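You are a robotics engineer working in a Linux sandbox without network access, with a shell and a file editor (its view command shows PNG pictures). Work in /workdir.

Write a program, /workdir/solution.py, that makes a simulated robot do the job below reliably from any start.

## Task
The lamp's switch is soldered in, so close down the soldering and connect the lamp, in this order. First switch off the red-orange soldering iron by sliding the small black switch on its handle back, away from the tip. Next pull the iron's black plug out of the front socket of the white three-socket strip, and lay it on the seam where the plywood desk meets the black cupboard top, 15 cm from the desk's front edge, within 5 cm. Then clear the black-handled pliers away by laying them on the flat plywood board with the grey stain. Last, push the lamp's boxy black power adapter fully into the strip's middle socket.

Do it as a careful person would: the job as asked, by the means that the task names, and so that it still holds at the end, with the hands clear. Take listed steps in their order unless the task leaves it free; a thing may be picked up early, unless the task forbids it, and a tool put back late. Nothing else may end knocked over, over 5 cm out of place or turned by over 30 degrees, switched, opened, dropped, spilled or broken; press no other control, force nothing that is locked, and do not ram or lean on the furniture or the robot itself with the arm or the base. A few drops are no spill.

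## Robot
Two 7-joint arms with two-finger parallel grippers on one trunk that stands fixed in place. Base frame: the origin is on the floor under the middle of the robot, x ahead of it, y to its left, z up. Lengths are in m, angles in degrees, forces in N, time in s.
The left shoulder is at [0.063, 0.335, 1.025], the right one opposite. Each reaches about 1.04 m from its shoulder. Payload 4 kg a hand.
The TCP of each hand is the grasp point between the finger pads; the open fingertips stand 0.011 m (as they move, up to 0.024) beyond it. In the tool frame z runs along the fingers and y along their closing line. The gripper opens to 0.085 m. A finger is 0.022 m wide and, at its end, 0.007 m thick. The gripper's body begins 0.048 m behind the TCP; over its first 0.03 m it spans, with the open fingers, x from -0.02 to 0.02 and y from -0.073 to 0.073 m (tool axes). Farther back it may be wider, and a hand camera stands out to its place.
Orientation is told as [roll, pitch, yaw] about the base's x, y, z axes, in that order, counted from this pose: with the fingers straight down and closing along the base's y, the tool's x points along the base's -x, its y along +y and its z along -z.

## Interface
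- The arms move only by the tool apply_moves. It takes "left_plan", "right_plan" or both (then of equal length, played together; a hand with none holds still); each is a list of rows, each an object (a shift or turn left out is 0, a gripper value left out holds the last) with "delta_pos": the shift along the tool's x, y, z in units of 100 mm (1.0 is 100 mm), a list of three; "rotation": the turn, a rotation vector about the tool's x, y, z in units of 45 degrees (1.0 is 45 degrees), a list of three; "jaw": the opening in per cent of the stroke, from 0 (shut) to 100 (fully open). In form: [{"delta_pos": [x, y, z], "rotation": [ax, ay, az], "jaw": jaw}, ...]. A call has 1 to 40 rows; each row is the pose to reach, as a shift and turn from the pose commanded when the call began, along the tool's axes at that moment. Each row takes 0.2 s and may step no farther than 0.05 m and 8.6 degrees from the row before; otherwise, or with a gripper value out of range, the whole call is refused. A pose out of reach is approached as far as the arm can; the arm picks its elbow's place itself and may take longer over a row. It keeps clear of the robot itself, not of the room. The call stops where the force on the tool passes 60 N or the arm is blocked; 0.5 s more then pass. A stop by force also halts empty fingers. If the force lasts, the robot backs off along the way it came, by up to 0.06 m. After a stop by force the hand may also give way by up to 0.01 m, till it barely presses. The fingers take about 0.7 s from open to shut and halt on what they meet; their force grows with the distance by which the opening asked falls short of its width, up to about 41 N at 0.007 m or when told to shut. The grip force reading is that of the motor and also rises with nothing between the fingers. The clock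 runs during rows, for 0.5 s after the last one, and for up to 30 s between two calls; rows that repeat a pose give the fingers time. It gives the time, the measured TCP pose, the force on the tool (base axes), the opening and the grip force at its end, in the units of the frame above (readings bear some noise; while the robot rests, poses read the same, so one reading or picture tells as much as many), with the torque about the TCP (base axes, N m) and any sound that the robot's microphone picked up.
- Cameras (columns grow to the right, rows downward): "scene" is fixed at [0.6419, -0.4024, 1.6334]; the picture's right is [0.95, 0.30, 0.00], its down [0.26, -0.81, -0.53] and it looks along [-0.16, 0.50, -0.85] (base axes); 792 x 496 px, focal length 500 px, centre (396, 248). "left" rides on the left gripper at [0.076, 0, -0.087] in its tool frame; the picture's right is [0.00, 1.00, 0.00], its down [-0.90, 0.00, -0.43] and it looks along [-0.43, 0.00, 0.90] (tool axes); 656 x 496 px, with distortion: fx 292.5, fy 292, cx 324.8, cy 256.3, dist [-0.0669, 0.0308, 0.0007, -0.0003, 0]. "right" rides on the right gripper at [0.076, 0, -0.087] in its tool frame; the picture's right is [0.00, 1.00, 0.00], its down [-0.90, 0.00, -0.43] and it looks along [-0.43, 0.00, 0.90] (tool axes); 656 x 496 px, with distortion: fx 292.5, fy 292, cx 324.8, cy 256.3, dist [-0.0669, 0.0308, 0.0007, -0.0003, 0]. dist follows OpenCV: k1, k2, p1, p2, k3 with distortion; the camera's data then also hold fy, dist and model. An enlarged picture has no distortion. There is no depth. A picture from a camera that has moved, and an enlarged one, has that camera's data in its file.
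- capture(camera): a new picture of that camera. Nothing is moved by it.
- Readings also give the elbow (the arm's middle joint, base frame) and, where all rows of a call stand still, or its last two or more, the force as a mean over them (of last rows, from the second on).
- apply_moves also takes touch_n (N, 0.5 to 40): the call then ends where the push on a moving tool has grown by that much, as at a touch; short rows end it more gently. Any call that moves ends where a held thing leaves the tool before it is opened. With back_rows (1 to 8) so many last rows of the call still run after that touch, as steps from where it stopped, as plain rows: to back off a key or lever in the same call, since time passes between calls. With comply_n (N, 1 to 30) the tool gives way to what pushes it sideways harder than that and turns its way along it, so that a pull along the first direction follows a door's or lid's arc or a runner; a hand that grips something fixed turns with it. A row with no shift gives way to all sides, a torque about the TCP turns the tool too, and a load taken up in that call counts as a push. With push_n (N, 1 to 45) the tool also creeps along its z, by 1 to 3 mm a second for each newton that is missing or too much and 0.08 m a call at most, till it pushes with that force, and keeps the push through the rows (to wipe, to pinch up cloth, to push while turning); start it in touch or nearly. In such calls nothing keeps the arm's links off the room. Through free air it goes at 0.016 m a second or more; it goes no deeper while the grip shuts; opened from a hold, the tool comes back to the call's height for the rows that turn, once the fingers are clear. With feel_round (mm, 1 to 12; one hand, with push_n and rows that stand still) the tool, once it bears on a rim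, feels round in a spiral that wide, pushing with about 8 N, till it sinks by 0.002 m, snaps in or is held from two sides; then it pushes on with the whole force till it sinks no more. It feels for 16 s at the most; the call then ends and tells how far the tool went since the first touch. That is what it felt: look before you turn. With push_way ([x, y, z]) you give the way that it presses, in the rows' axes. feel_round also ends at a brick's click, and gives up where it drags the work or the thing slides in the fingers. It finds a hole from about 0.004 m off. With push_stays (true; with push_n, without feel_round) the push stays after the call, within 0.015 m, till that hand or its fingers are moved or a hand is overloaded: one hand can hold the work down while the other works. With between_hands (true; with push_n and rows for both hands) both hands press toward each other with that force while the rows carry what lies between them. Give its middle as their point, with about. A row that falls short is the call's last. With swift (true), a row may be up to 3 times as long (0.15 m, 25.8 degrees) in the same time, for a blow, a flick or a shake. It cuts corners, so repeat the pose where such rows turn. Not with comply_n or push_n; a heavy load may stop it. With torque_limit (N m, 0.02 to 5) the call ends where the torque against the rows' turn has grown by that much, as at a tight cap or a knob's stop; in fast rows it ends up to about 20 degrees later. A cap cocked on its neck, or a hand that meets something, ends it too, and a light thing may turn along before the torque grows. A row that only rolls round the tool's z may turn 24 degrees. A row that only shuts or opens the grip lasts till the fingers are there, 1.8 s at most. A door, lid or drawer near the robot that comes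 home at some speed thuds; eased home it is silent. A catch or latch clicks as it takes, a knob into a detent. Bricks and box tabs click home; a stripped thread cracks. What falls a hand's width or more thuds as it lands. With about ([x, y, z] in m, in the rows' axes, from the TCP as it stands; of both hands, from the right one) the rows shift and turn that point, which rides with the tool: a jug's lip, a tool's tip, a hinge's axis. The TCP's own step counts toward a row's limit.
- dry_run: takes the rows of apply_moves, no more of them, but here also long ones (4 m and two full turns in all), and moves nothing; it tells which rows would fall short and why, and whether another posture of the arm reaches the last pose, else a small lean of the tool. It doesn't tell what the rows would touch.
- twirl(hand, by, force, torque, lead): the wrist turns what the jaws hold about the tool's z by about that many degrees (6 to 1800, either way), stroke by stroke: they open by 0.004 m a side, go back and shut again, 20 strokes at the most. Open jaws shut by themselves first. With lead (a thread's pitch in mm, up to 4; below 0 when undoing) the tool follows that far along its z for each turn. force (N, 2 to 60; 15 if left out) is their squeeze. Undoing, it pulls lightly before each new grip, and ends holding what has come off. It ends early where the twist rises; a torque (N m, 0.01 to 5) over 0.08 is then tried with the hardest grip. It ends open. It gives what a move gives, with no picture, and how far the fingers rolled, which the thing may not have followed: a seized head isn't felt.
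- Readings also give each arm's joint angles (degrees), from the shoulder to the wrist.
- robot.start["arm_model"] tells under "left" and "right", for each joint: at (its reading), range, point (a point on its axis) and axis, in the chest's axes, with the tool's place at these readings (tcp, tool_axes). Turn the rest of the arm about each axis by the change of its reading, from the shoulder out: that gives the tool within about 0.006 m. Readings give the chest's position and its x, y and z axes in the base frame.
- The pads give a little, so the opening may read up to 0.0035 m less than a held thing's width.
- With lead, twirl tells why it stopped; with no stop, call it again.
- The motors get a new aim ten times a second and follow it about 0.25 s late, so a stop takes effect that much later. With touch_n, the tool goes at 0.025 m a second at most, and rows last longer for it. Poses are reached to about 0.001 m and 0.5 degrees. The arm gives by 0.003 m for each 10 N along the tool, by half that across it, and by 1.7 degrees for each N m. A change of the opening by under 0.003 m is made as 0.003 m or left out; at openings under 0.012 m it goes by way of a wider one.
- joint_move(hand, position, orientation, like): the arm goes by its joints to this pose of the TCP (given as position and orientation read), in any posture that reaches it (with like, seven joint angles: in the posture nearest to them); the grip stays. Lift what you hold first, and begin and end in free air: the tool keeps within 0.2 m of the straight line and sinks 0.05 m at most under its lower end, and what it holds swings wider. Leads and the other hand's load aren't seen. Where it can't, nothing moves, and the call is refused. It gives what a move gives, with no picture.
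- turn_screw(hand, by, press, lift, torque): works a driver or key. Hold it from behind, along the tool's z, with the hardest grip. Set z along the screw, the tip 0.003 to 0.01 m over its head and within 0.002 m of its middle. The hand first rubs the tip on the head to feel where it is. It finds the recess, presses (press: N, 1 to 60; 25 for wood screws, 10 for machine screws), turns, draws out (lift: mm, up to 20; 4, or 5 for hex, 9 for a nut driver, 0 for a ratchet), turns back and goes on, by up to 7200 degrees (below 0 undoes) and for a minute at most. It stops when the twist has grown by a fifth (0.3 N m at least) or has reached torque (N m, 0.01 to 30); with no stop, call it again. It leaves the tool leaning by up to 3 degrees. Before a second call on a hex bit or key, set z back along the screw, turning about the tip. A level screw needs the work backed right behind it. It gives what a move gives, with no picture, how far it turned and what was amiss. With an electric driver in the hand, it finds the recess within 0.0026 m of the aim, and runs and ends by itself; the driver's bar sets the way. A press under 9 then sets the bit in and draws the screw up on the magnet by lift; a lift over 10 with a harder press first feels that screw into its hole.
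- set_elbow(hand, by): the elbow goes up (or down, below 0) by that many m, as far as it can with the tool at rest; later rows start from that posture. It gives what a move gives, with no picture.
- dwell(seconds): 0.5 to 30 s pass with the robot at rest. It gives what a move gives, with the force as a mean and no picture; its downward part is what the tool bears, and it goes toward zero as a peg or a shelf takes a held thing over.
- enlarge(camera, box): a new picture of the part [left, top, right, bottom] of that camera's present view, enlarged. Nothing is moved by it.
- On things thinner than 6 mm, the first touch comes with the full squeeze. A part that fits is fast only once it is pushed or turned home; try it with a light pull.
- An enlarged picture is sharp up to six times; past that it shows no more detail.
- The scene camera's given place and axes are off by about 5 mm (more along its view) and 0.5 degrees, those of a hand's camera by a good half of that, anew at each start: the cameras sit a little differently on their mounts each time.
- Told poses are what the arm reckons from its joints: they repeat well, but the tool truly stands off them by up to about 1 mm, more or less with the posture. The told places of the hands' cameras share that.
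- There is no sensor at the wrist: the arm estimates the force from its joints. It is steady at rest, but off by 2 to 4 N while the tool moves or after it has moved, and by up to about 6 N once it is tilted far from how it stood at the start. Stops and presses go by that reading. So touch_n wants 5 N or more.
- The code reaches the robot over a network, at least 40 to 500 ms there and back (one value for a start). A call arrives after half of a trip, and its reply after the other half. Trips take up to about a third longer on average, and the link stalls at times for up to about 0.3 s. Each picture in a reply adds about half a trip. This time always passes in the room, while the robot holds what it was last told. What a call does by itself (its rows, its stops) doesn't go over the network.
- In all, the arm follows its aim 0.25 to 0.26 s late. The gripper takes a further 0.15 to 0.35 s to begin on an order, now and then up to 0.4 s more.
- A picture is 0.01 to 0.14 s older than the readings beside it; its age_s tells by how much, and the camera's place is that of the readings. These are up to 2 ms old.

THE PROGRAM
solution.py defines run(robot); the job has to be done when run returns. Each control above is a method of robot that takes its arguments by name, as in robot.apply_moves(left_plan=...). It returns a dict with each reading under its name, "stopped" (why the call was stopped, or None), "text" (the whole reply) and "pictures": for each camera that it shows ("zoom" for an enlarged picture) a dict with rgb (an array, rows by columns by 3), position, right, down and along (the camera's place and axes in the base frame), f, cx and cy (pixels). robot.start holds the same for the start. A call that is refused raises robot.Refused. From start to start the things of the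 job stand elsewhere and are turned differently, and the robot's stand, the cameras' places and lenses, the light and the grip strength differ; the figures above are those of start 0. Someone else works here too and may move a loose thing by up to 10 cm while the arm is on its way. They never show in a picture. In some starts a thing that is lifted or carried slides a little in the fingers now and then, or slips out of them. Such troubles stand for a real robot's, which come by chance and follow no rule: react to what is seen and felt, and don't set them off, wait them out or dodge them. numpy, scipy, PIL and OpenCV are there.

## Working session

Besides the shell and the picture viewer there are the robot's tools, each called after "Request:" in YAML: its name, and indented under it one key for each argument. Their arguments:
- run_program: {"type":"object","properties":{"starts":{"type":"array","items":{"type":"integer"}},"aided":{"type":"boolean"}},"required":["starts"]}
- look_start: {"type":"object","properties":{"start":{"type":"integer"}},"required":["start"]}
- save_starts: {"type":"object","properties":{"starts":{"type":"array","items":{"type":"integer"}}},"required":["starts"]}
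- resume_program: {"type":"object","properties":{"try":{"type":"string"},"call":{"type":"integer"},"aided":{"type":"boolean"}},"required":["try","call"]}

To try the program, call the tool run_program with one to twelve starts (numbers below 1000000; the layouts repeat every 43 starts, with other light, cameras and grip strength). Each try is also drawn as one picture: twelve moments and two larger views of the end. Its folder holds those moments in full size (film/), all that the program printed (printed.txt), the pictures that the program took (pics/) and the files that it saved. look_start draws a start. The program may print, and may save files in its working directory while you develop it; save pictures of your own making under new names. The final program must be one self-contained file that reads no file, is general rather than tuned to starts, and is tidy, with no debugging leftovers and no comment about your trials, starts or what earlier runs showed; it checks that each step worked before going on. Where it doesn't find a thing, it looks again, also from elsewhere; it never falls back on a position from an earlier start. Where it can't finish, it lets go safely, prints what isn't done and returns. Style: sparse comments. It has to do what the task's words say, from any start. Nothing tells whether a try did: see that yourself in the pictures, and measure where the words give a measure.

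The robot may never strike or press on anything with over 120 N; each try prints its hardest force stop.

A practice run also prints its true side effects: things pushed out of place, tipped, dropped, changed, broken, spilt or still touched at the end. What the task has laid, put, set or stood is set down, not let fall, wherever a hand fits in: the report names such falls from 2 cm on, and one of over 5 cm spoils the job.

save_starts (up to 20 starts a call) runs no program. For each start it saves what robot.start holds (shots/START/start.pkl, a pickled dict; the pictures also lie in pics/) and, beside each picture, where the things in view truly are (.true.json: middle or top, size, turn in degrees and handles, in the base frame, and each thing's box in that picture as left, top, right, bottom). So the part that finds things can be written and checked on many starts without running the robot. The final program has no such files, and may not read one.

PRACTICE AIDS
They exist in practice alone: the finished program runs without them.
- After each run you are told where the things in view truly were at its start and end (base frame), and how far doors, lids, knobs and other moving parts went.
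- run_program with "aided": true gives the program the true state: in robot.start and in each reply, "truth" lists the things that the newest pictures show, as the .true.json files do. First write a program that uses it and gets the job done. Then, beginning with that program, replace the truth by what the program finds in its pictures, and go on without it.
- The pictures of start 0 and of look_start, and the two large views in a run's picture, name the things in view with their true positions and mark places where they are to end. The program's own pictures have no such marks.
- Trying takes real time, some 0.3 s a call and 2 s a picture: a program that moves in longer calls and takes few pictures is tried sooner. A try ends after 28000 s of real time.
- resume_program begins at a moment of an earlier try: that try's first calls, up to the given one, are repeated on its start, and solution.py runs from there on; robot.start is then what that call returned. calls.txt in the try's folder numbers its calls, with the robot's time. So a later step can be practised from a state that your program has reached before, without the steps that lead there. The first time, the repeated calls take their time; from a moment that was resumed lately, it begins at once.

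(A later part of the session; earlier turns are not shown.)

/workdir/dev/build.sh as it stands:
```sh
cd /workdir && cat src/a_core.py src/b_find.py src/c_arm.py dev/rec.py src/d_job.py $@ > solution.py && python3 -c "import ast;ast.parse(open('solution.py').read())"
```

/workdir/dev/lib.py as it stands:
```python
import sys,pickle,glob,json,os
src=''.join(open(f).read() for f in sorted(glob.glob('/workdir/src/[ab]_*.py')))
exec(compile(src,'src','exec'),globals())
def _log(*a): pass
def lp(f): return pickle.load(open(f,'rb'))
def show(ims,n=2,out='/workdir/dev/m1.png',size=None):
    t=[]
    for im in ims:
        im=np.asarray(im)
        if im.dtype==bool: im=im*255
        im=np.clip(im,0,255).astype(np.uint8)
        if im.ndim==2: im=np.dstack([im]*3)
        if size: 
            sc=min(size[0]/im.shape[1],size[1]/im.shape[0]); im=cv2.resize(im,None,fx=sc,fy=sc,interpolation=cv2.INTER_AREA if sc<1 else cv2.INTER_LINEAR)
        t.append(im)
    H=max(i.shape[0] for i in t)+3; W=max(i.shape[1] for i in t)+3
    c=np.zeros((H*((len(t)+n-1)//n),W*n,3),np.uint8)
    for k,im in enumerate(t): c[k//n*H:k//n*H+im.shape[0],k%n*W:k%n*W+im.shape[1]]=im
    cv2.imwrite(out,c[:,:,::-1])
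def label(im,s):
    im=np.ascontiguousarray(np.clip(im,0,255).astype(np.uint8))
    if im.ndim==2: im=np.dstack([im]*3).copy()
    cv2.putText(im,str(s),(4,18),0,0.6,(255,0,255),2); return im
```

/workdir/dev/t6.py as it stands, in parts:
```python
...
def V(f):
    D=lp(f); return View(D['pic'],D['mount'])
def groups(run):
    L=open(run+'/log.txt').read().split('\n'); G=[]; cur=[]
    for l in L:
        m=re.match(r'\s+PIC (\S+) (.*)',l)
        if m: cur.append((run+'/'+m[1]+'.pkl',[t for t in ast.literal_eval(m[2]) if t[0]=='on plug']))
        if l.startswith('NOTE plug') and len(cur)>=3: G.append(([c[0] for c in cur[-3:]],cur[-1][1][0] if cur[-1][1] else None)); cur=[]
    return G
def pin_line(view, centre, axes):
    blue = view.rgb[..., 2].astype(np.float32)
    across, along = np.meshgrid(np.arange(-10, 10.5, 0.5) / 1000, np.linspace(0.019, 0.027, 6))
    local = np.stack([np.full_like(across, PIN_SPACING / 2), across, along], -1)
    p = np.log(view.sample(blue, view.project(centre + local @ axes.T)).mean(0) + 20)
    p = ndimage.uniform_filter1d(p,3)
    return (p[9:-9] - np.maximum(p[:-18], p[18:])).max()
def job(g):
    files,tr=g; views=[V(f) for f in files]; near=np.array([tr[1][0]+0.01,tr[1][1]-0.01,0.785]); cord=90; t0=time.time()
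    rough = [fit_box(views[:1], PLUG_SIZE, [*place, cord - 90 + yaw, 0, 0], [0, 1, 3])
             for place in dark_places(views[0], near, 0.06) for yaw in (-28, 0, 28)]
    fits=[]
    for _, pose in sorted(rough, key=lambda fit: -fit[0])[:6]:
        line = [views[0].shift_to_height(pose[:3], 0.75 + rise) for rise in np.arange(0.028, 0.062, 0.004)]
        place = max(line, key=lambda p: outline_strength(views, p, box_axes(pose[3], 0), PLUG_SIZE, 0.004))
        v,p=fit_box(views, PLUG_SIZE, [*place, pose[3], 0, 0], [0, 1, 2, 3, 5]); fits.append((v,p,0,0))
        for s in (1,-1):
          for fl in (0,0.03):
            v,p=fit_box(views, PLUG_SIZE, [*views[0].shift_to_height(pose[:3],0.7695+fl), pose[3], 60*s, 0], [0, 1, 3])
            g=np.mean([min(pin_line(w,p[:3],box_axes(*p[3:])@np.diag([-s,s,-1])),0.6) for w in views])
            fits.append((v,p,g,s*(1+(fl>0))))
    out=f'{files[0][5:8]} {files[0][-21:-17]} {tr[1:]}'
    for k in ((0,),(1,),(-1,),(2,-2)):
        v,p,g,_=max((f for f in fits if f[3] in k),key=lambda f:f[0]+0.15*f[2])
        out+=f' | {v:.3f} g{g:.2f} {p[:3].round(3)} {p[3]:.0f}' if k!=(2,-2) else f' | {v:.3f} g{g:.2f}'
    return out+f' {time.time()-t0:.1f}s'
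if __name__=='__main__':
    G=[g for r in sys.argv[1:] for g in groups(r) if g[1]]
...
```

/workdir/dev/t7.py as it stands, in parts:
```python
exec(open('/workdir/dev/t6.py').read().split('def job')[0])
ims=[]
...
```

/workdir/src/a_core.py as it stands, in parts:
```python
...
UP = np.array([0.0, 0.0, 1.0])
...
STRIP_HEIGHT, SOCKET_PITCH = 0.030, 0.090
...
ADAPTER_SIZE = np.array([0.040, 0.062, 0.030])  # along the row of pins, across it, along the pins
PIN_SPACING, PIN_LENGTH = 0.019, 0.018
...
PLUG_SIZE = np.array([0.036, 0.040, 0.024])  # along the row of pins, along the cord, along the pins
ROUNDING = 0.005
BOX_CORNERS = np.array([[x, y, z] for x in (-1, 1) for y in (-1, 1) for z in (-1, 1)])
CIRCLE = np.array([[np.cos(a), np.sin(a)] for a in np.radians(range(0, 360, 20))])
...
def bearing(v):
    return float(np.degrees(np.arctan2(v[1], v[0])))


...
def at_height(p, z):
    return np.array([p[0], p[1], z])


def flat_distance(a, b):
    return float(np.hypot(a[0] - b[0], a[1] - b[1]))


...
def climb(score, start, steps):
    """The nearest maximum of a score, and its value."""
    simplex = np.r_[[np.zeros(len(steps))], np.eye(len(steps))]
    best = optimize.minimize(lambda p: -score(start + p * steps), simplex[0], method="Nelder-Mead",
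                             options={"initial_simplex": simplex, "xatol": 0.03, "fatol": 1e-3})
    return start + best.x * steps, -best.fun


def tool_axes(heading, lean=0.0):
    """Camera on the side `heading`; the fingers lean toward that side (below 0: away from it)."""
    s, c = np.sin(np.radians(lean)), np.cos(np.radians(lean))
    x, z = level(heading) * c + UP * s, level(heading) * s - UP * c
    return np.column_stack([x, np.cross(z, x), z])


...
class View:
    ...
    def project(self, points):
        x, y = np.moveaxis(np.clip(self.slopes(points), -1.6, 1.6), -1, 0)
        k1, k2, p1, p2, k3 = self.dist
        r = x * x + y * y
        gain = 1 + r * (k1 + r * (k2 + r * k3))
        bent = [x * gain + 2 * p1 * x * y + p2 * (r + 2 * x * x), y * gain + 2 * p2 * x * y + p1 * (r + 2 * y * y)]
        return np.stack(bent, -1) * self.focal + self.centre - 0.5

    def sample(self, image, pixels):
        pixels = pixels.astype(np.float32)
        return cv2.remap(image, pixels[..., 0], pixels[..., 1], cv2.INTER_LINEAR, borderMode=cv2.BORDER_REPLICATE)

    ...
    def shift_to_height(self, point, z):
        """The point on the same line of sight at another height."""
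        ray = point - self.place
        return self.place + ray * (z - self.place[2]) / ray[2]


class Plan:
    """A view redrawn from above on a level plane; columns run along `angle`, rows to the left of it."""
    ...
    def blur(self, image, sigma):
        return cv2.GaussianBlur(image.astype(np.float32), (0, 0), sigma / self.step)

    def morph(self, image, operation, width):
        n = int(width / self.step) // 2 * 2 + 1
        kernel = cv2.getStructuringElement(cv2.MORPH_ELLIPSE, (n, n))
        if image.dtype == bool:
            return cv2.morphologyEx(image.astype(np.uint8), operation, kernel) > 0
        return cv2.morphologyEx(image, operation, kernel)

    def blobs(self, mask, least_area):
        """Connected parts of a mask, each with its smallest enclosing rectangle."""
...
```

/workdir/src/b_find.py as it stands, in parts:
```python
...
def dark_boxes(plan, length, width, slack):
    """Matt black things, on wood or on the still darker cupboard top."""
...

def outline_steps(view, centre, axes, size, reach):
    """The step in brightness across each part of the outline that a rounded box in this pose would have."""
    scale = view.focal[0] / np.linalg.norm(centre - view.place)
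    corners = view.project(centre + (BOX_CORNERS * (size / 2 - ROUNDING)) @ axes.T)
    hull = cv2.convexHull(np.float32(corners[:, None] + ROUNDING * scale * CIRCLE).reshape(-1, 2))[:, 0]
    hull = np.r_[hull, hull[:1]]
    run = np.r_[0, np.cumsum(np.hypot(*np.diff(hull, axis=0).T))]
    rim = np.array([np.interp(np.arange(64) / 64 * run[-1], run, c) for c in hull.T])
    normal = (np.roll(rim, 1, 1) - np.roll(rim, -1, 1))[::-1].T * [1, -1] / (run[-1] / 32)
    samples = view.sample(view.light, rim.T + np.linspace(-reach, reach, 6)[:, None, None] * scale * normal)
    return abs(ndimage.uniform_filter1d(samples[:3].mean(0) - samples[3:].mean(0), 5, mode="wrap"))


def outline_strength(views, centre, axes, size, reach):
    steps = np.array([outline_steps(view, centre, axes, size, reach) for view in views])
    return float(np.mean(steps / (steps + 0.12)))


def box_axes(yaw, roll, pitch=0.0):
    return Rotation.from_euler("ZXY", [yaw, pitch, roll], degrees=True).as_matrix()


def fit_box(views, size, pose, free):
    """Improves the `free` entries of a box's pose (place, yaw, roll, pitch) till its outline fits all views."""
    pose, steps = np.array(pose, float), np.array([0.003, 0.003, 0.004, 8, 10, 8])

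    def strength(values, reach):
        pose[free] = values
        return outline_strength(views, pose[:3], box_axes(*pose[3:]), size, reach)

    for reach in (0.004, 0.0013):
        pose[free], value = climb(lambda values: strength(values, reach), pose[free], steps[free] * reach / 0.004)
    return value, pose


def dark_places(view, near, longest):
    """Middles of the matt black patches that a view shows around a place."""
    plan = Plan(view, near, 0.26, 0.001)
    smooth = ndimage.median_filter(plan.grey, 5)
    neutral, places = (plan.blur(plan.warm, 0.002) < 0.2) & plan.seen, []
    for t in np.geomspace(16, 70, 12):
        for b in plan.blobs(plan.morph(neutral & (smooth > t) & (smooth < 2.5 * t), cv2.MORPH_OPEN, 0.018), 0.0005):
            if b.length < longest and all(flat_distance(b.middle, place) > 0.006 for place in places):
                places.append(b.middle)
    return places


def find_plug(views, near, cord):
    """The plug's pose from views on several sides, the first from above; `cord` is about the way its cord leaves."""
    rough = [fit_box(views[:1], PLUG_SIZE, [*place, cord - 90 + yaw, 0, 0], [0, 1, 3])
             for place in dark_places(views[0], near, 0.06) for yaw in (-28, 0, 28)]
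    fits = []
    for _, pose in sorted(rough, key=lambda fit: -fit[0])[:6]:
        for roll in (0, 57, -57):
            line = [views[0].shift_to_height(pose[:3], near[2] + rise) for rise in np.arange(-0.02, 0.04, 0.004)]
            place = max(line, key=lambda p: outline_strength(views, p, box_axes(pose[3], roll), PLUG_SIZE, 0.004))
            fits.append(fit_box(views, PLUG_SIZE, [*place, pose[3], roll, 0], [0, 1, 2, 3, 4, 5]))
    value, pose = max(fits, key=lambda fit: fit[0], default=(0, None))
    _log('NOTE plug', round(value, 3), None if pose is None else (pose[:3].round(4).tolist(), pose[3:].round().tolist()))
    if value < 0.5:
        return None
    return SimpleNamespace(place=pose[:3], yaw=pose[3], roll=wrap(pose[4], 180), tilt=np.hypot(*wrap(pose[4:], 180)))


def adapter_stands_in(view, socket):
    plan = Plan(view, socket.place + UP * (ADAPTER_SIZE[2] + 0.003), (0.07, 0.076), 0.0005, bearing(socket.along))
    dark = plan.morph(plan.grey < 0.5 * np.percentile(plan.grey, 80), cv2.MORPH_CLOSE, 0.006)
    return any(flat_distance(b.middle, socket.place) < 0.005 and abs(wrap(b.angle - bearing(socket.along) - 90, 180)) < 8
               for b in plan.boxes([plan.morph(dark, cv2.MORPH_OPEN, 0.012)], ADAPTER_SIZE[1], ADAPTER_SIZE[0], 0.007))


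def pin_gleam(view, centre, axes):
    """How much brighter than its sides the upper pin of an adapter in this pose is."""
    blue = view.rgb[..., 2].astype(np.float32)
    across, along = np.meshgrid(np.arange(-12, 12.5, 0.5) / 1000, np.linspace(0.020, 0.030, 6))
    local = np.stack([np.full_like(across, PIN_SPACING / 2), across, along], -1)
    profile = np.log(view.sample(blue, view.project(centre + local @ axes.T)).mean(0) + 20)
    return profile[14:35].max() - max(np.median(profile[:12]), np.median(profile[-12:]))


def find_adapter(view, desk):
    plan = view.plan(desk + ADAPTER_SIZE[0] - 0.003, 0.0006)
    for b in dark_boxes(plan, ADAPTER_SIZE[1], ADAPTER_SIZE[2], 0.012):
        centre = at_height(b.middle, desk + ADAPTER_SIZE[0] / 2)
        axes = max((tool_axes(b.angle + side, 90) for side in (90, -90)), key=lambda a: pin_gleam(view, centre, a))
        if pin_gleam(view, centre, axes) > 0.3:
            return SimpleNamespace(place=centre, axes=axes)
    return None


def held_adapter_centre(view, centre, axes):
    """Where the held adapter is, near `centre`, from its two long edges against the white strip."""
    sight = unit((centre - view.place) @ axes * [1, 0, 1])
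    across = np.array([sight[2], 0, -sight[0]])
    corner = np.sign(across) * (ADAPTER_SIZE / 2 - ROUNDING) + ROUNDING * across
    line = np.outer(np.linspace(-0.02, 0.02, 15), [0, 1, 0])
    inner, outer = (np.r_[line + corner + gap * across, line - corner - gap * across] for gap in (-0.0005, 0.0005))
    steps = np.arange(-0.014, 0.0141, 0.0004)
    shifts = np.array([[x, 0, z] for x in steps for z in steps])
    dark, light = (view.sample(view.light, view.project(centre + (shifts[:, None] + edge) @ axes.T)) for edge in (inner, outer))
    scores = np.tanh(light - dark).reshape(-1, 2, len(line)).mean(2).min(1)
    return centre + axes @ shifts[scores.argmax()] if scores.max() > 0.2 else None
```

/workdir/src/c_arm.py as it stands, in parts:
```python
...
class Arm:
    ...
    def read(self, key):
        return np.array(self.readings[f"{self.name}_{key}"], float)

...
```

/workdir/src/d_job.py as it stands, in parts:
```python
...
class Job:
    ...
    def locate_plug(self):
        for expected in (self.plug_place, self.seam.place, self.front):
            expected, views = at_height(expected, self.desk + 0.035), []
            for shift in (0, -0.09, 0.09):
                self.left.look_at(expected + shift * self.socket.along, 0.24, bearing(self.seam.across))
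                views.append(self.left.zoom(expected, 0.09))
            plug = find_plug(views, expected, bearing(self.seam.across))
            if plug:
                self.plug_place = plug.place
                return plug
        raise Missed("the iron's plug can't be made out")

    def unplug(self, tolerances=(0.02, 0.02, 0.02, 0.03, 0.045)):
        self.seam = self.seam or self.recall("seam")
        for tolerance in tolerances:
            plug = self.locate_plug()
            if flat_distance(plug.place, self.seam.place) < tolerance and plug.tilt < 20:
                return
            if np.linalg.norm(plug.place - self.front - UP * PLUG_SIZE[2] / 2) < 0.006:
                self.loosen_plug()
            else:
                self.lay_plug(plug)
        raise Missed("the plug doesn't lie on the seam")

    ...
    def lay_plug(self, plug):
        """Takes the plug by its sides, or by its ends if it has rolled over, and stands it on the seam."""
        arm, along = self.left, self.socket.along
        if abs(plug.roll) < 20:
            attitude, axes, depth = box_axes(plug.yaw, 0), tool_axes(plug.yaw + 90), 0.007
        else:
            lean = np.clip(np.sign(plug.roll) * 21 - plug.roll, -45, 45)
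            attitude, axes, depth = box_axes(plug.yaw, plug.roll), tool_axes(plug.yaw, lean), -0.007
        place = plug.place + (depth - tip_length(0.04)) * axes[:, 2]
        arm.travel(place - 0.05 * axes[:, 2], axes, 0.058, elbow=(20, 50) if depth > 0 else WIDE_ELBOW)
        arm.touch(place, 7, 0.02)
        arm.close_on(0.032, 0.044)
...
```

View /workdir/dev/m1.png

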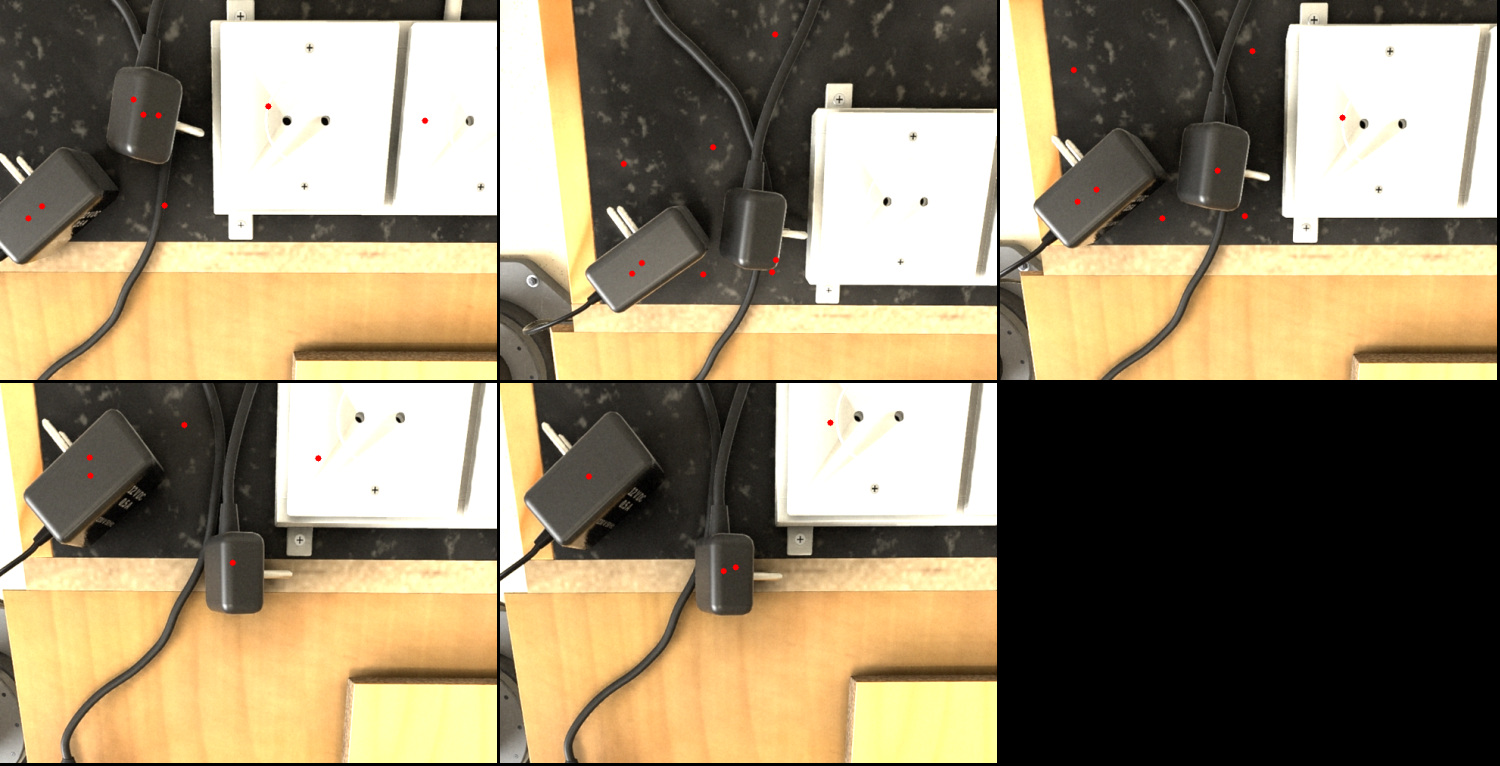

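```bash
cd /workdir && python3 - <<'EOF'
s=open('src/b_find.py').read()
a=s.index('def fit_box'); b=s.index('def adapter_stands_in')
s=s[:a]+'''def fit_box(views, size, pose, free):
    """Improves the `free` entries of a box's pose (place, yaw, roll, pitch) till its outline fits all views."""
    pose, steps = np.array(pose, float), np.array([0.003, 0.003, 0.004, 8, 10, 8])

    def strength(values, reach):
        pose[free] = values
        return outline_strength(views, pose[:3], box_axes(*pose[3:]), size, reach)

    for reach in (0.004, 0.0013):
        pose[free], value = climb(lambda values: strength(values, reach), pose[free], steps[free] * reach / 0.004)
    return value, pose


def pin_gleam(view, face, axes):
    """How much brighter than both its sides the upper pin is that stands out of this face along z."""
    across, along = np.meshgrid(np.arange(-10, 10.5, 0.5) / 1000, np.linspace(0.007, 0.015, 6))
    local = np.stack([np.full_like(across, PIN_SPACING / 2), across, along], -1)
    blue = view.sample(view.rgb[..., 2].astype(np.float32), view.project(face + local @ axes.T))
    profile = ndimage.uniform_filter1d(np.log(blue.mean(0) + 20), 3)
    return np.max(profile[9:-9] - np.maximum(profile[:-18], profile[18:]))


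def dark_places(view, near, longest):
    """Middles of the matt black patches that a view shows around a place."""
    plan = Plan(view, near, 0.26, 0.001)
    smooth = ndimage.median_filter(plan.grey, 5)
    neutral, places = (plan.blur(plan.warm, 0.002) < 0.2) & plan.seen, []
    for t in np.geomspace(16, 70, 16):
        for b in plan.blobs(plan.morph(neutral & (smooth > t) & (smooth < 2.5 * t), cv2.MORPH_OPEN, 0.014), 0.0004):
            if b.length < longest and all(flat_distance(b.middle, place) > 0.006 for place in places):
                places.append(b.middle)
    return places


def find_plug(views, near, desk, cord):
    """The plug, standing on its pins or rolled over, from several views; `cord` is about the way its cord leaves."""
    rough = [max((fit_box(views[:1], PLUG_SIZE, [*place, cord - 90 + yaw, 0, 0], [0, 1, 3]) for yaw in (-28, 0, 28)),
                 key=lambda fit: fit[0]) for place in dark_places(views[0], near, 0.06)]
    fits = []
    for _, guess in sorted(rough, key=lambda fit: -fit[0])[:8]:
        line = [views[0].shift_to_height(guess[:3], desk + height) for height in np.arange(0.028, 0.062, 0.004)]
        place = max(line, key=lambda p: outline_strength(views, p, box_axes(guess[3], 0), PLUG_SIZE, 0.004))
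        fits.append(fit_box(views, PLUG_SIZE, [*place, guess[3], 0, 0], [0, 1, 2, 3, 5]))
        for side in (1, -1):
            for height in (ROLLED_HEIGHT, ROLLED_HEIGHT + STRIP_HEIGHT):
                place = views[0].shift_to_height(guess[:3], desk + height)
                value, pose = fit_box(views, PLUG_SIZE, [*place, guess[3], side * ROLLED_ANGLE, 0], [0, 1, 3])
                axes = box_axes(*pose[3:]) * [-side, side, -1]
                gleams = [pin_gleam(view, pose[:3] + PLUG_SIZE[2] / 2 * axes[:, 2], axes) for view in views]
                fits.append((value + 0.3 * np.minimum(gleams, 0.6).mean(), pose))
    value, pose = max(fits, key=lambda fit: fit[0], default=(0, None))
    _log('NOTE plug', round(value, 3), None if pose is None else (pose[:3].round(4).tolist(), pose[3:].round().tolist()))
    _log('  others', [(round(v, 2), p[:3].round(3).tolist(), round(p[4])) for v, p in sorted(fits, key=lambda f: -f[0]) if p[4] != pose[4] or flat_distance(p, pose) > 0.012][:2])
    return SimpleNamespace(place=pose[:3], yaw=pose[3], roll=pose[4]) if value > 0.56 else None


'''+s[b:]
a=s.index('def pin_gleam(view, centre'); b=s.index('def held_adapter_centre')
s=s[:a]+'''def find_adapter(view, desk):
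    plan = view.plan(desk + ADAPTER_SIZE[0] - 0.003, 0.0006)
    for b in dark_boxes(plan, ADAPTER_SIZE[1], ADAPTER_SIZE[2], 0.012):
        centre = at_height(b.middle, desk + ADAPTER_SIZE[0] / 2)
        gleam, axes = max(((pin_gleam(view, centre + ADAPTER_SIZE[2] / 2 * axes[:, 2], axes), axes)
                           for axes in (tool_axes(b.angle + side, 90) for side in (90, -90))), key=lambda fit: fit[0])
        _log('  adapter gleam', round(gleam, 2))
        if gleam > 0.3:
            return SimpleNamespace(place=centre, axes=axes)
    return None


'''+s[b:]
open('src/b_find.py','w').write(s)
s=open('src/a_core.py').read()
s=s.replace("ROUNDING = 0.005\n","ROLLED_ANGLE, ROLLED_HEIGHT = 60, 0.0195  # a plug that rests on one pin and one edge\nROUNDING = 0.005\n")
open('src/a_core.py','w').write(s)
s=open('src/d_job.py').read()
s=s.replace("find_plug(views, expected, bearing","find_plug(views, expected, self.desk, bearing").replace("< tolerance and plug.tilt < 20","< tolerance and not plug.roll").replace("if abs(plug.roll) < 20:","if not plug.roll:")
open('src/d_job.py','w').write(s)
EOF
cat > dev/t8.py <<'EOF'
exec(open('/workdir/dev/t6.py').read().split('def pin_line')[0])
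def job(g):
    files,tr=g; views=[V(f) for f in files]; near=np.array([tr[1][0]+0.01,tr[1][1]-0.01,0.785]); t0=time.time()
    out=[]; globals()['_log']=lambda *a: out.append(' '.join(map(str,a)))
    find_plug(views,near,0.75,90)
    return f'{files[0][5:8]} {files[0][-21:-17]} {tr[1:]} '+' '.join(out).replace('NOTE plug','|').replace('np.float64','')+f' {time.time()-t0:.1f}s'
if __name__=='__main__':
    G=[g for r in sys.argv[1:] for g in groups(r) if g[1]]
    with Pool(2) as p:
        for o in p.map(job,G): print(o)
EOF
python3 dev/t8.py runs/027_start102
```

```text
027 v000 ([0.655, 0.36, 0.783], 180.0, 0) | 0.696 ([0.6546, 0.3612, 0.7883], [-0.0, 0.0, 0.0])   others [((0.59), [0.654, 0.362, 0.8], -60), ((0.59), [0.654, 0.362, 0.8], -60)] 3.9s
027 v003 ([0.655, 0.36, 0.795], 180.0, 1) | 0.772 ([0.6554, 0.3621, 0.8014], [-0.0, 0.0, 5.0])   others [((0.63), [0.656, 0.362, 0.8], -60), ((0.63), [0.656, 0.362, 0.8], -60)] 3.7s
027 v006 ([0.581, 0.361, 0.771], 162.0, 54) | 0.639 ([0.5755, 0.3642, 0.7695], [-16.0, -60.0, 0.0])   others [((0.53), [0.589, 0.321, 0.77], 60), ((0.53), [0.589, 0.321, 0.77], 60)] 3.3s
027 v009 ([0.583, 0.344, 0.768], 172.0, 65) | 0.559 ([0.5899, 0.3263, 0.7695], [-1.0, 60.0, 0.0])   others [((0.5), [0.587, 0.347, 0.783], 0), ((0.5), [0.59, 0.346, 0.77], 60)] 3.7s
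027 v012 ([0.577, 0.339, 0.77], 171.0, 58) | 0.412 ([0.4979, 0.3216, 0.7695], [-9.0, 60.0, 0.0])   others [((0.41), [0.5, 0.323, 0.778], 0), ((0.38), [0.498, 0.322, 0.77], -60)] 2.8s
027 v015 ([0.599, 0.29, 0.771], 179.0, 3) | 0.681 ([0.5986, 0.2914, 0.7762], [-2.0, 0.0, 11.0])   others [((0.55), [0.601, 0.29, 0.77], -60), ((0.52), [0.601, 0.289, 0.77], 60)] 2.0s
027 v018 ([0.599, 0.29, 0.771], 179.0, 3) | 0.694 ([0.5984, 0.2915, 0.7761], [-2.0, 0.0, 10.0])   others [((0.55), [0.601, 0.29, 0.77], -60), ((0.55), [0.601, 0.29, 0.77], -60)] 2.3s
027 v021 ([0.655, 0.367, 0.801], 179.0, 8) | 0.737 ([0.6547, 0.3704, 0.8052], [-0.0, 0.0, 9.0])   others [((0.55), [0.657, 0.37, 0.8], -60), ((0.55), [0.657, 0.37, 0.8], -60)] 3.4s
027 v024 ([0.577, 0.343, 0.771], 167.0, 5) | 0.616 ([0.5787, 0.3432, 0.7812], [-11.0, 0.0, -6.0])   others [((0.54), [0.575, 0.343, 0.77], 60), ((0.46), [0.591, 0.322, 0.77], 60)] 3.1s
027 v027 ([0.597, 0.289, 0.771], 180.0, 5) | 0.687 ([0.5963, 0.29, 0.7757], [-0.0, 0.0, 9.0])   others [((0.55), [0.599, 0.289, 0.77], -60), ((0.55), [0.599, 0.289, 0.77], -60)] 3.1s
027 v030 ([0.597, 0.289, 0.771], 180.0, 5) | 0.688 ([0.5964, 0.29, 0.7759], [-1.0, 0.0, 9.0])   others [((0.53), [0.598, 0.289, 0.77], -60), ((0.53), [0.598, 0.289, 0.77], -60)] 3.2s
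027 v033 ([0.656, 0.368, 0.801], 180.0, 9) | 0.791 ([0.6557, 0.3717, 0.8063], [-0.0, 0.0, -5.0])   others [((0.57), [0.658, 0.372, 0.8], -60), ((0.57), [0.658, 0.372, 0.8], -60)] 3.5s
027 v036 ([0.573, 0.347, 0.771], 166.0, 5) | 0.652 ([0.5724, 0.3474, 0.7778], [-14.0, 0.0, 10.0])   others [((0.55), [0.57, 0.346, 0.77], 60), ((0.55), [0.57, 0.346, 0.77], 60)] 3.2s
027 v039 ([0.594, 0.289, 0.768], -179.0, 68) | 0.724 ([0.5849, 0.2909, 0.7695], [-2.0, -60.0, 0.0])   others [((0.55), [0.583, 0.291, 0.773], 0), ((0.55), [0.583, 0.291, 0.773], 0)] 3.2s
027 v042 ([0.614, 0.29, 0.771], -174.0, 4) | 0.631 ([0.6134, 0.2913, 0.7774], [6.0, 0.0, 9.0])   others [((0.52), [0.615, 0.29, 0.77], -60), ((0.52), [0.615, 0.29, 0.77], -60)] 1.9s
027 v045 ([0.614, 0.29, 0.771], -174.0, 4) | 0.655 ([0.6134, 0.2911, 0.7771], [5.0, 0.0, 9.0])   others [((0.53), [0.616, 0.29, 0.77], -60), ((0.53), [0.616, 0.29, 0.77], -60)] 2.6s
027 v048 ([0.655, 0.368, 0.801], 180.0, 9) | 0.732 ([0.6549, 0.3718, 0.8054], [-0.0, 0.0, 10.0])   others [((0.56), [0.657, 0.371, 0.8], -60), ((0.56), [0.657, 0.371, 0.8], -60)] 3.2s
027 v051 ([0.587, 0.32, 0.771], 176.0, 4) | 0.65 ([0.5868, 0.3212, 0.7762], [-4.0, 0.0, 4.0])   others [((0.53), [0.586, 0.32, 0.77], 60), ((0.53), [0.586, 0.32, 0.77], 60)] 3.4s
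027 v054 ([0.588, 0.289, 0.768], 179.0, 68) | 0.723 ([0.5792, 0.2909, 0.7695], [-4.0, -60.0, 0.0])   others [((0.52), [0.577, 0.291, 0.772], 0), ((0.5), [0.578, 0.291, 0.77], 0)] 2.8s
027 v057 ([0.598, 0.287, 0.771], 179.0, 3) | 0.679 ([0.597, 0.2883, 0.7752], [-1.0, 0.0, 9.0])   others [((0.56), [0.599, 0.287, 0.77], -60), ((0.56), [0.599, 0.287, 0.77], -60)] 3.2s
027 v060 ([0.598, 0.287, 0.771], 179.0, 3) | 0.689 ([0.5972, 0.2884, 0.7761], [-1.0, 0.0, 8.0])   others [((0.56), [0.6, 0.287, 0.77], -60), ((0.56), [0.6, 0.287, 0.77], -60)] 3.2s
027 v063 ([0.656, 0.367, 0.801], -180.0, 9) | 0.791 ([0.6556, 0.3697, 0.8057], [0.0, 0.0, -6.0])   others [((0.58), [0.658, 0.37, 0.8], -60), ((0.53), [0.654, 0.37, 0.8], 60)] 3.3s
027 v066 ([0.594, 0.283, 0.771], 178.0, 2) | 0.669 ([0.5939, 0.2847, 0.7758], [-1.0, 0.0, 11.0])   others [((0.57), [0.595, 0.284, 0.77], -60), ((0.57), [0.595, 0.284, 0.77], -60)] 2.7s
```

```bash
cd /workdir && python3 - <<'EOF'
s=open('src/b_find.py').read()
a=s.index('def outline_steps'); b=s.index('def adapter_stands_in')
s=s[:a]+'''def outline_strength(views, places, axes, reach):
    """How clearly the views show the outline of a plug at each of these places, which lie close together."""
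    middle, steps = np.mean(places, 0), []
    for view in views:
        scale = view.focal[0] / np.linalg.norm(middle - view.place)
        corners = view.project(middle + (BOX_CORNERS * (PLUG_SIZE / 2 - ROUNDING)) @ axes.T) - view.project(middle)
        hull = cv2.convexHull(np.float32(corners[:, None] + ROUNDING * scale * CIRCLE).reshape(-1, 2))[:, 0]
        hull = np.r_[hull, hull[:1]]
        run = np.r_[0, np.cumsum(np.hypot(*np.diff(hull, axis=0).T))]
        rim = np.array([np.interp(np.arange(64) / 64 * run[-1], run, c) for c in hull.T])
        normal = (np.roll(rim, 1, 1) - np.roll(rim, -1, 1))[::-1].T * [1, -1] / (run[-1] / 32)
        band = (rim.T + np.linspace(-reach, reach, 6)[:, None, None] * scale * normal).reshape(-1, 2)
        sides = view.sample(view.light, view.project(places)[:, None] + band).reshape(-1, 2, 3, 64).mean(2)
        steps.append(abs(ndimage.uniform_filter1d(sides[:, 0] - sides[:, 1], 5, mode="wrap")))
    return np.mean(steps / np.add(steps, 0.12), (0, 2))


def plug_axes(yaw, roll, pitch=0.0):
    return Rotation.from_euler("ZXY", [yaw, pitch, roll], degrees=True).as_matrix()


def pin_gleam(view, face, axes):
    """How much brighter than both its sides the upper pin is that stands out of this face along z."""
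    across, along = np.meshgrid(np.arange(-10, 10.5, 0.5) / 1000, np.linspace(0.007, 0.015, 6))
    local = np.stack([np.full_like(across, PIN_SPACING / 2), across, along], -1)
    blue = view.sample(view.rgb, view.project(face + local @ axes.T))[..., 2]
    profile = ndimage.uniform_filter1d(np.log(blue.mean(0) + 20), 3)
    return np.max(profile[9:-9] - np.maximum(profile[:-18], profile[18:]))


def find_plug(views, near, cord):
    """The plug around a place on the desk, standing on its pins or rolled over; `cord` is about its cord's bearing."""
    def pins(pose):
        axes = plug_axes(*pose[3:]) * [-np.sign(pose[4]), np.sign(pose[4]), -1]
        gleams = [pin_gleam(view, pose[:3] + PLUG_SIZE[2] / 2 * axes[:, 2], axes) for view in views if pose[4]]
        return 0.1 * np.minimum(gleams, 0.6).sum()

    def refine(pose):
        free, steps = [0, 1, 3] if pose[4] else [0, 1, 2, 3, 5], np.array([0.6, 0.6, 1, 2000, 0, 2000])

        def strength(values):
            pose[free] = values
            return outline_strength(views, [pose[:3]], plug_axes(*pose[3:]), reach)[0]

        for reach in (0.004, 0.0013):
            pose[free], value = climb(strength, pose[free], steps[free] * reach)
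        return value + pins(pose), pose

    def best_in(places, roll):
        yaws = cord - 90 + np.array([-32, -16, 0, 16, 32])
        values = np.array([outline_strength(views, places, plug_axes(yaw, roll), 0.004) for yaw in yaws])
        turned, placed = np.unravel_index(values.argmax(), values.shape)
        pose = np.r_[places[placed], yaws[turned], roll, 0]
        return values.max() + pins(pose), pose

    tile = np.array([[x, y, 0] for x in range(-4, 5) for y in range(-4, 5)]) * 0.003
    guesses = [best_in(near + tile + [0.027 * x, 0.027 * y, height], roll)
               for x in range(-3, 4) for y in range(-3, 4) for roll, height in PLUG_STANCES]
    guesses.sort(key=lambda guess: -guess[0])
    fits = [refine(pose) for _, pose in guesses[:10]]
    value, pose = max(fits, key=lambda fit: fit[0])
    _log('NOTE plug', round(value, 3), (pose[:3].round(4).tolist(), pose[3:].round().tolist()), 'rank', int(np.argmax([f[0] > value - 0.02 for f in fits])), [(float(round(v, 2)), p[:3].round(3).tolist(), round(p[4])) for v, p in sorted(fits, key=lambda f: -f[0]) if p[4] != pose[4] or flat_distance(p, pose) > 0.012][:1])
    return SimpleNamespace(place=pose[:3], yaw=pose[3], roll=pose[4]) if value > 0.56 else None


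'''+s[b:]
open('src/b_find.py','w').write(s)
s=open('src/a_core.py').read()
s=s.replace("ROLLED_ANGLE, ROLLED_HEIGHT = 60, 0.0195  # a plug that rests on one pin and one edge\n","PLUG_STANCES = [(0, 0.028), (0, 0.041), (0, 0.054), (60, 0.0195), (-60, 0.0195)]  # roll, and height of the body's middle\n")
open('src/a_core.py','w').write(s)
s=open('src/d_job.py').read()
s=s.replace("find_plug(views, expected, self.desk, bearing","find_plug(views, at_height(expected, self.desk), bearing").replace('box_axes','plug_axes')
open('src/d_job.py','w').write(s)
EOF
sed -i 's/tr\[1\]\[1\]-0.01,0.785\]); t0/tr[1][1]-0.01,0.75]); t0/; s/find_plug(views,near,0.75,90)/find_plug(views,near,90)/' dev/t8.py; python3 dev/t8.py runs/027_start102
```

```text
027 v000 ([0.655, 0.36, 0.783], 180.0, 0) | 0.696 ([0.6546, 0.3612, 0.7883], [0.0, 0.0, 0.0]) rank 0 [(0.53, [0.722, 0.339, 0.778], 0)] 3.9s
027 v003 ([0.655, 0.36, 0.795], 180.0, 1) | 0.778 ([0.6554, 0.3618, 0.8015], [-0.0, 0.0, -0.0]) rank 0 [(0.54, [0.722, 0.339, 0.778], 0)] 3.8s
027 v006 ([0.581, 0.361, 0.771], 162.0, 54) | 0.638 ([0.5755, 0.3642, 0.7695], [-15.0, -60.0, 0.0]) rank 0 [(0.53, [0.589, 0.321, 0.77], 60)] 3.6s
027 v009 ([0.583, 0.344, 0.768], 172.0, 65) | 0.734 ([0.5752, 0.3465, 0.7695], [-6.0, -60.0, 0.0]) rank 0 [(0.56, [0.589, 0.327, 0.77], 60)] 3.5s
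027 v012 ([0.577, 0.339, 0.77], 171.0, 58) | 0.724 ([0.5702, 0.3399, 0.7695], [-9.0, -60.0, 0.0]) rank 0 [(0.55, [0.59, 0.321, 0.77], 60)] 3.5s
027 v015 ([0.599, 0.29, 0.771], 179.0, 3) | 0.681 ([0.5986, 0.2914, 0.7762], [-2.0, 0.0, 11.0]) rank 0 [(0.55, [0.601, 0.29, 0.77], -60)] 3.6s
027 v018 ([0.599, 0.29, 0.771], 179.0, 3) | 0.694 ([0.5985, 0.2915, 0.7762], [-2.0, 0.0, 10.0]) rank 0 [(0.55, [0.599, 0.29, 0.77], -60)] 3.6s
027 v021 ([0.655, 0.367, 0.801], 179.0, 8) | 0.782 ([0.6546, 0.3695, 0.806], [-0.0, 0.0, -8.0]) rank 0 [(0.53, [0.722, 0.339, 0.778], 0)] 3.8s
027 v024 ([0.577, 0.343, 0.771], 167.0, 5) | 0.636 ([0.5773, 0.3446, 0.7772], [-12.0, 0.0, 1.0]) rank 0 [(0.54, [0.575, 0.343, 0.77], 60)] 3.7s
027 v027 ([0.597, 0.289, 0.771], 180.0, 5) | 0.687 ([0.5963, 0.29, 0.7758], [-0.0, 0.0, 9.0]) rank 3 [(0.55, [0.598, 0.288, 0.77], -60)] 3.6s
027 v030 ([0.597, 0.289, 0.771], 180.0, 5) | 0.69 ([0.5963, 0.2899, 0.7753], [-0.0, 0.0, 9.0]) rank 0 [(0.55, [0.599, 0.289, 0.77], -60)] 3.6s
027 v033 ([0.656, 0.368, 0.801], 180.0, 9) | 0.791 ([0.6557, 0.3716, 0.8062], [-0.0, 0.0, -5.0]) rank 0 [(0.51, [0.623, 0.338, 0.77], -60)] 3.7s
027 v036 ([0.573, 0.347, 0.771], 166.0, 5) | 0.65 ([0.5726, 0.3478, 0.7784], [-14.0, 0.0, 2.0]) rank 0 [(0.55, [0.571, 0.346, 0.77], 60)] 3.7s
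027 v039 ([0.594, 0.289, 0.768], -179.0, 68) | 0.724 ([0.5848, 0.2909, 0.7695], [-2.0, -60.0, 0.0]) rank 0 [(0.54, [0.583, 0.291, 0.775], 0)] 3.4s
027 v042 ([0.614, 0.29, 0.771], -174.0, 4) | 0.646 ([0.6135, 0.2903, 0.7772], [5.0, 0.0, -4.0]) rank 0 [(0.52, [0.615, 0.29, 0.77], -60)] 3.5s
027 v045 ([0.614, 0.29, 0.771], -174.0, 4) | 0.655 ([0.6134, 0.2911, 0.7771], [5.0, 0.0, 9.0]) rank 0 [(0.53, [0.616, 0.29, 0.77], -60)] 3.5s
027 v048 ([0.655, 0.368, 0.801], 180.0, 9) | 0.781 ([0.655, 0.371, 0.8063], [0.0, 0.0, -7.0]) rank 1 [(0.53, [0.722, 0.339, 0.776], 0)] 3.7s
027 v051 ([0.587, 0.32, 0.771], 176.0, 4) | 0.663 ([0.5868, 0.3207, 0.7741], [-4.0, 0.0, 6.0]) rank 0 [(0.53, [0.586, 0.32, 0.77], 60)] 3.6s
027 v054 ([0.588, 0.289, 0.768], 179.0, 68) | 0.722 ([0.5791, 0.2909, 0.7695], [-4.0, -60.0, 0.0]) rank 1 [(0.47, [0.579, 0.29, 0.764], 0)] 3.4s
027 v057 ([0.598, 0.287, 0.771], 179.0, 3) | 0.678 ([0.5972, 0.2883, 0.7757], [-2.0, 0.0, 9.0]) rank 4 [(0.56, [0.599, 0.287, 0.77], -60)] 3.5s
027 v060 ([0.598, 0.287, 0.771], 179.0, 3) | 0.689 ([0.5972, 0.2884, 0.7761], [-1.0, 0.0, 8.0]) rank 0 [(0.56, [0.6, 0.287, 0.77], -60)] 3.6s
027 v063 ([0.656, 0.367, 0.801], -180.0, 9) | 0.791 ([0.6556, 0.3697, 0.8057], [0.0, 0.0, -6.0]) rank 0 [(0.53, [0.722, 0.339, 0.777], 0)] 3.9s
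027 v066 ([0.594, 0.283, 0.771], 178.0, 2) | 0.669 ([0.5939, 0.2847, 0.7758], [-1.0, 0.0, 11.0]) rank 0 [(0.54, [0.596, 0.283, 0.77], -60)] 3.7s
```

```bash
cd /workdir && python3 - <<'EOF'
s=open('src/d_job.py').read()
s=s.replace("if np.linalg.norm(plug.place - self.front - UP * PLUG_SIZE[2] / 2) < 0.006:","if flat_distance(plug.place, self.front) < 0.008 and plug.place[2] < self.front[2] + 0.015:")
open('src/d_job.py','w').write(s)
s=open('src/b_find.py').read()
s=s.replace("guesses[:10]","guesses[:12]")
open('src/b_find.py','w').write(s)
EOF
grep -l -E "left the tool|slipped" runs/*/log.txt runs/*/printed.txt 2>/dev/null; for f in $(grep -l -E "slipped" runs/*/log.txt); do echo $f; grep -B4 -m1 "slipped" $f | cut -c1-260; done; cat dev/sm.py
```

```text
runs/019_start12/log.txt
runs/020_start12/log.txt
runs/023_start30/log.txt
runs/025_start110/log.txt
runs/005_start0/printed.txt
runs/010_start0/printed.txt
runs/019_start12/log.txt
    apply_moves left [0.5986, 0.354, 0.8074] [-0.7, 34.2, -138.5] F [1.6, 0.2, -15.4] w 0.0534 j [44, 50, 48, 113, -37, 10, -21] el [0.3, 0.11, 1.29] 
    apply_moves left [0.5995, 0.354, 0.8192] [-0.5, 34.4, -138.4] F [-4.3, -0.4, -2.5] w 0.0534 j [45, 49, 50, 113, -37, 12, -21] el [0.29, 0.11, 1.3] heard: pop
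    apply_moves left [0.5987, 0.3533, 0.8296] [0.0, 34.8, -138.2] F [0.1, -0.8, -0.5] w 0.0534 j [46, 48, 51, 113, -36, 12, -21] el [0.28, 0.11, 1.3] 
    apply_moves left [0.5378, 0.286, 0.8297] [0.1, 34.9, -138.1] F [-0.4, 0.5, 0.2] w 0.0281 j [63, 49, 58, 120, -38, 14, -29] el [0.21, 0.05, 1.3] stopped in row 7 (left hand): the held thing left the tool; the commanded pose is now the measured one
MISSED it slipped out of the fingers
runs/023_start30/log.txt
    apply_moves right [0.5417, -0.2755, 0.7755] [-0.2, 26.4, 157.5] F [0.7, 0.7, 1.2] w 0.0356 j [35, 41, 26, 122, 7, -1, -47] el [0.29, -0.17, 1.34] stopped in row 10 (right hand): TOUCH; the commanded pose now lies on the row's line, as far along as the tool
    apply_moves right [0.542, -0.2756, 0.7766] [-0.3, 26.4, 157.5] F [0.8, 0.7, 0.4] w 0.0356 j [35, 41, 26, 122, 7, -1, -47] el [0.29, -0.18, 1.34] 
    apply_moves right [0.5419, -0.2756, 0.7769] [-0.3, 26.5, 157.4] F [0.7, 0.6, 0.3] w 0.0185 j [35, 41, 26, 122, 7, -1, -47] el [0.29, -0.18, 1.34] 
    apply_moves right [0.5421, -0.2756, 0.8167] [-0.4, 26.5, 157.5] F [0.2, 0.7, -1.9] w 0.0 j [36, 35, 27, 121, 8, 5, -46] el [0.26, -0.19, 1.37] stopped in row 5 (right hand): the held thing left the tool; the commanded pose is now the measured one
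MISSED it slipped out of the fingers
runs/025_start110/log.txt
    apply_moves left [0.6045, 0.3608, 0.8239] [-0.1, 0.1, -89.7] F [0.1, -0.1, -1.0] w 0.0359 j [24, 53, 51, 84, -44, 64, -55] el [0.37, 0.2, 1.27] 
    apply_moves left [0.6041, 0.3609, 0.8335] [-0.2, 0.1, -89.7] F [-0.3, -0.6, -0.6] w 0.0359 j [24, 52, 52, 84, -43, 65, -55] el [0.37, 0.2, 1.28] 
    apply_moves left [0.6042, 0.3609, 0.8336] [-0.2, 0.0, -89.7] F [0.0, -0.5, -0.5] w 0.0359 j [24, 52, 52, 84, -43, 65, -55] el [0.37, 0.2, 1.28] 
    apply_moves left [0.5484, 0.2873, 0.8337] [-0.4, 0.2, -89.7] F [0.0, 0.8, -0.3] w 0.0243 j [36, 47, 53, 96, -42, 60, -60] el [0.32, 0.15, 1.31] stopped in row 7 (left hand): the held thing left the tool; the commanded pose is now the measured one
MISSED it slipped out of the fingers
# summary of runs: misses, stops, things moved between pictures
import sys,re,glob,ast,numpy as np
for d in sys.argv[1:]:
    L=open(d+'/log.txt').read().split('\n'); last={}; out=[]; step=''
    for i,l in enumerate(L):
        if l.startswith('=='): step=l[3:]
        elif l.startswith(('MISSED','gap','touch depth','feel depth','NOTE')): out.append(re.sub(r'(\d\.\d{4})\d+',r'\1',l)+f'@{i}')
        elif 'limit' in l or 'blocked' in l or 'left the tool' in l or 'short' in l or 'thud' in l: out.append(f'STOP@{i}({step}): '+l.split('] ')[-1][:90])
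        elif 'PIC' in l:
            for n,c,y,t in ast.literal_eval(l[l.index('['):]):
                own={'on plug':'unplug',' pliers':'clear_pliers','adapter':'plug_in'}.get(n)
                if n in last and np.linalg.norm(np.subtract(c,last[n]))>0.012 and (own!=step or not last.get(n+'!')) and c[2]<0.78 and not (own==step and last[n][2]>0.78):
                    out.append(f'MOVED@{i}({step}) {n} {last[n]}->{c} y{y} t{t}')
                last[n]=c
    print(d[5:],' | '.join(out), open(d+'/printed.txt').read()[-300:] if glob.glob(d+'/printed.txt') else '')
```

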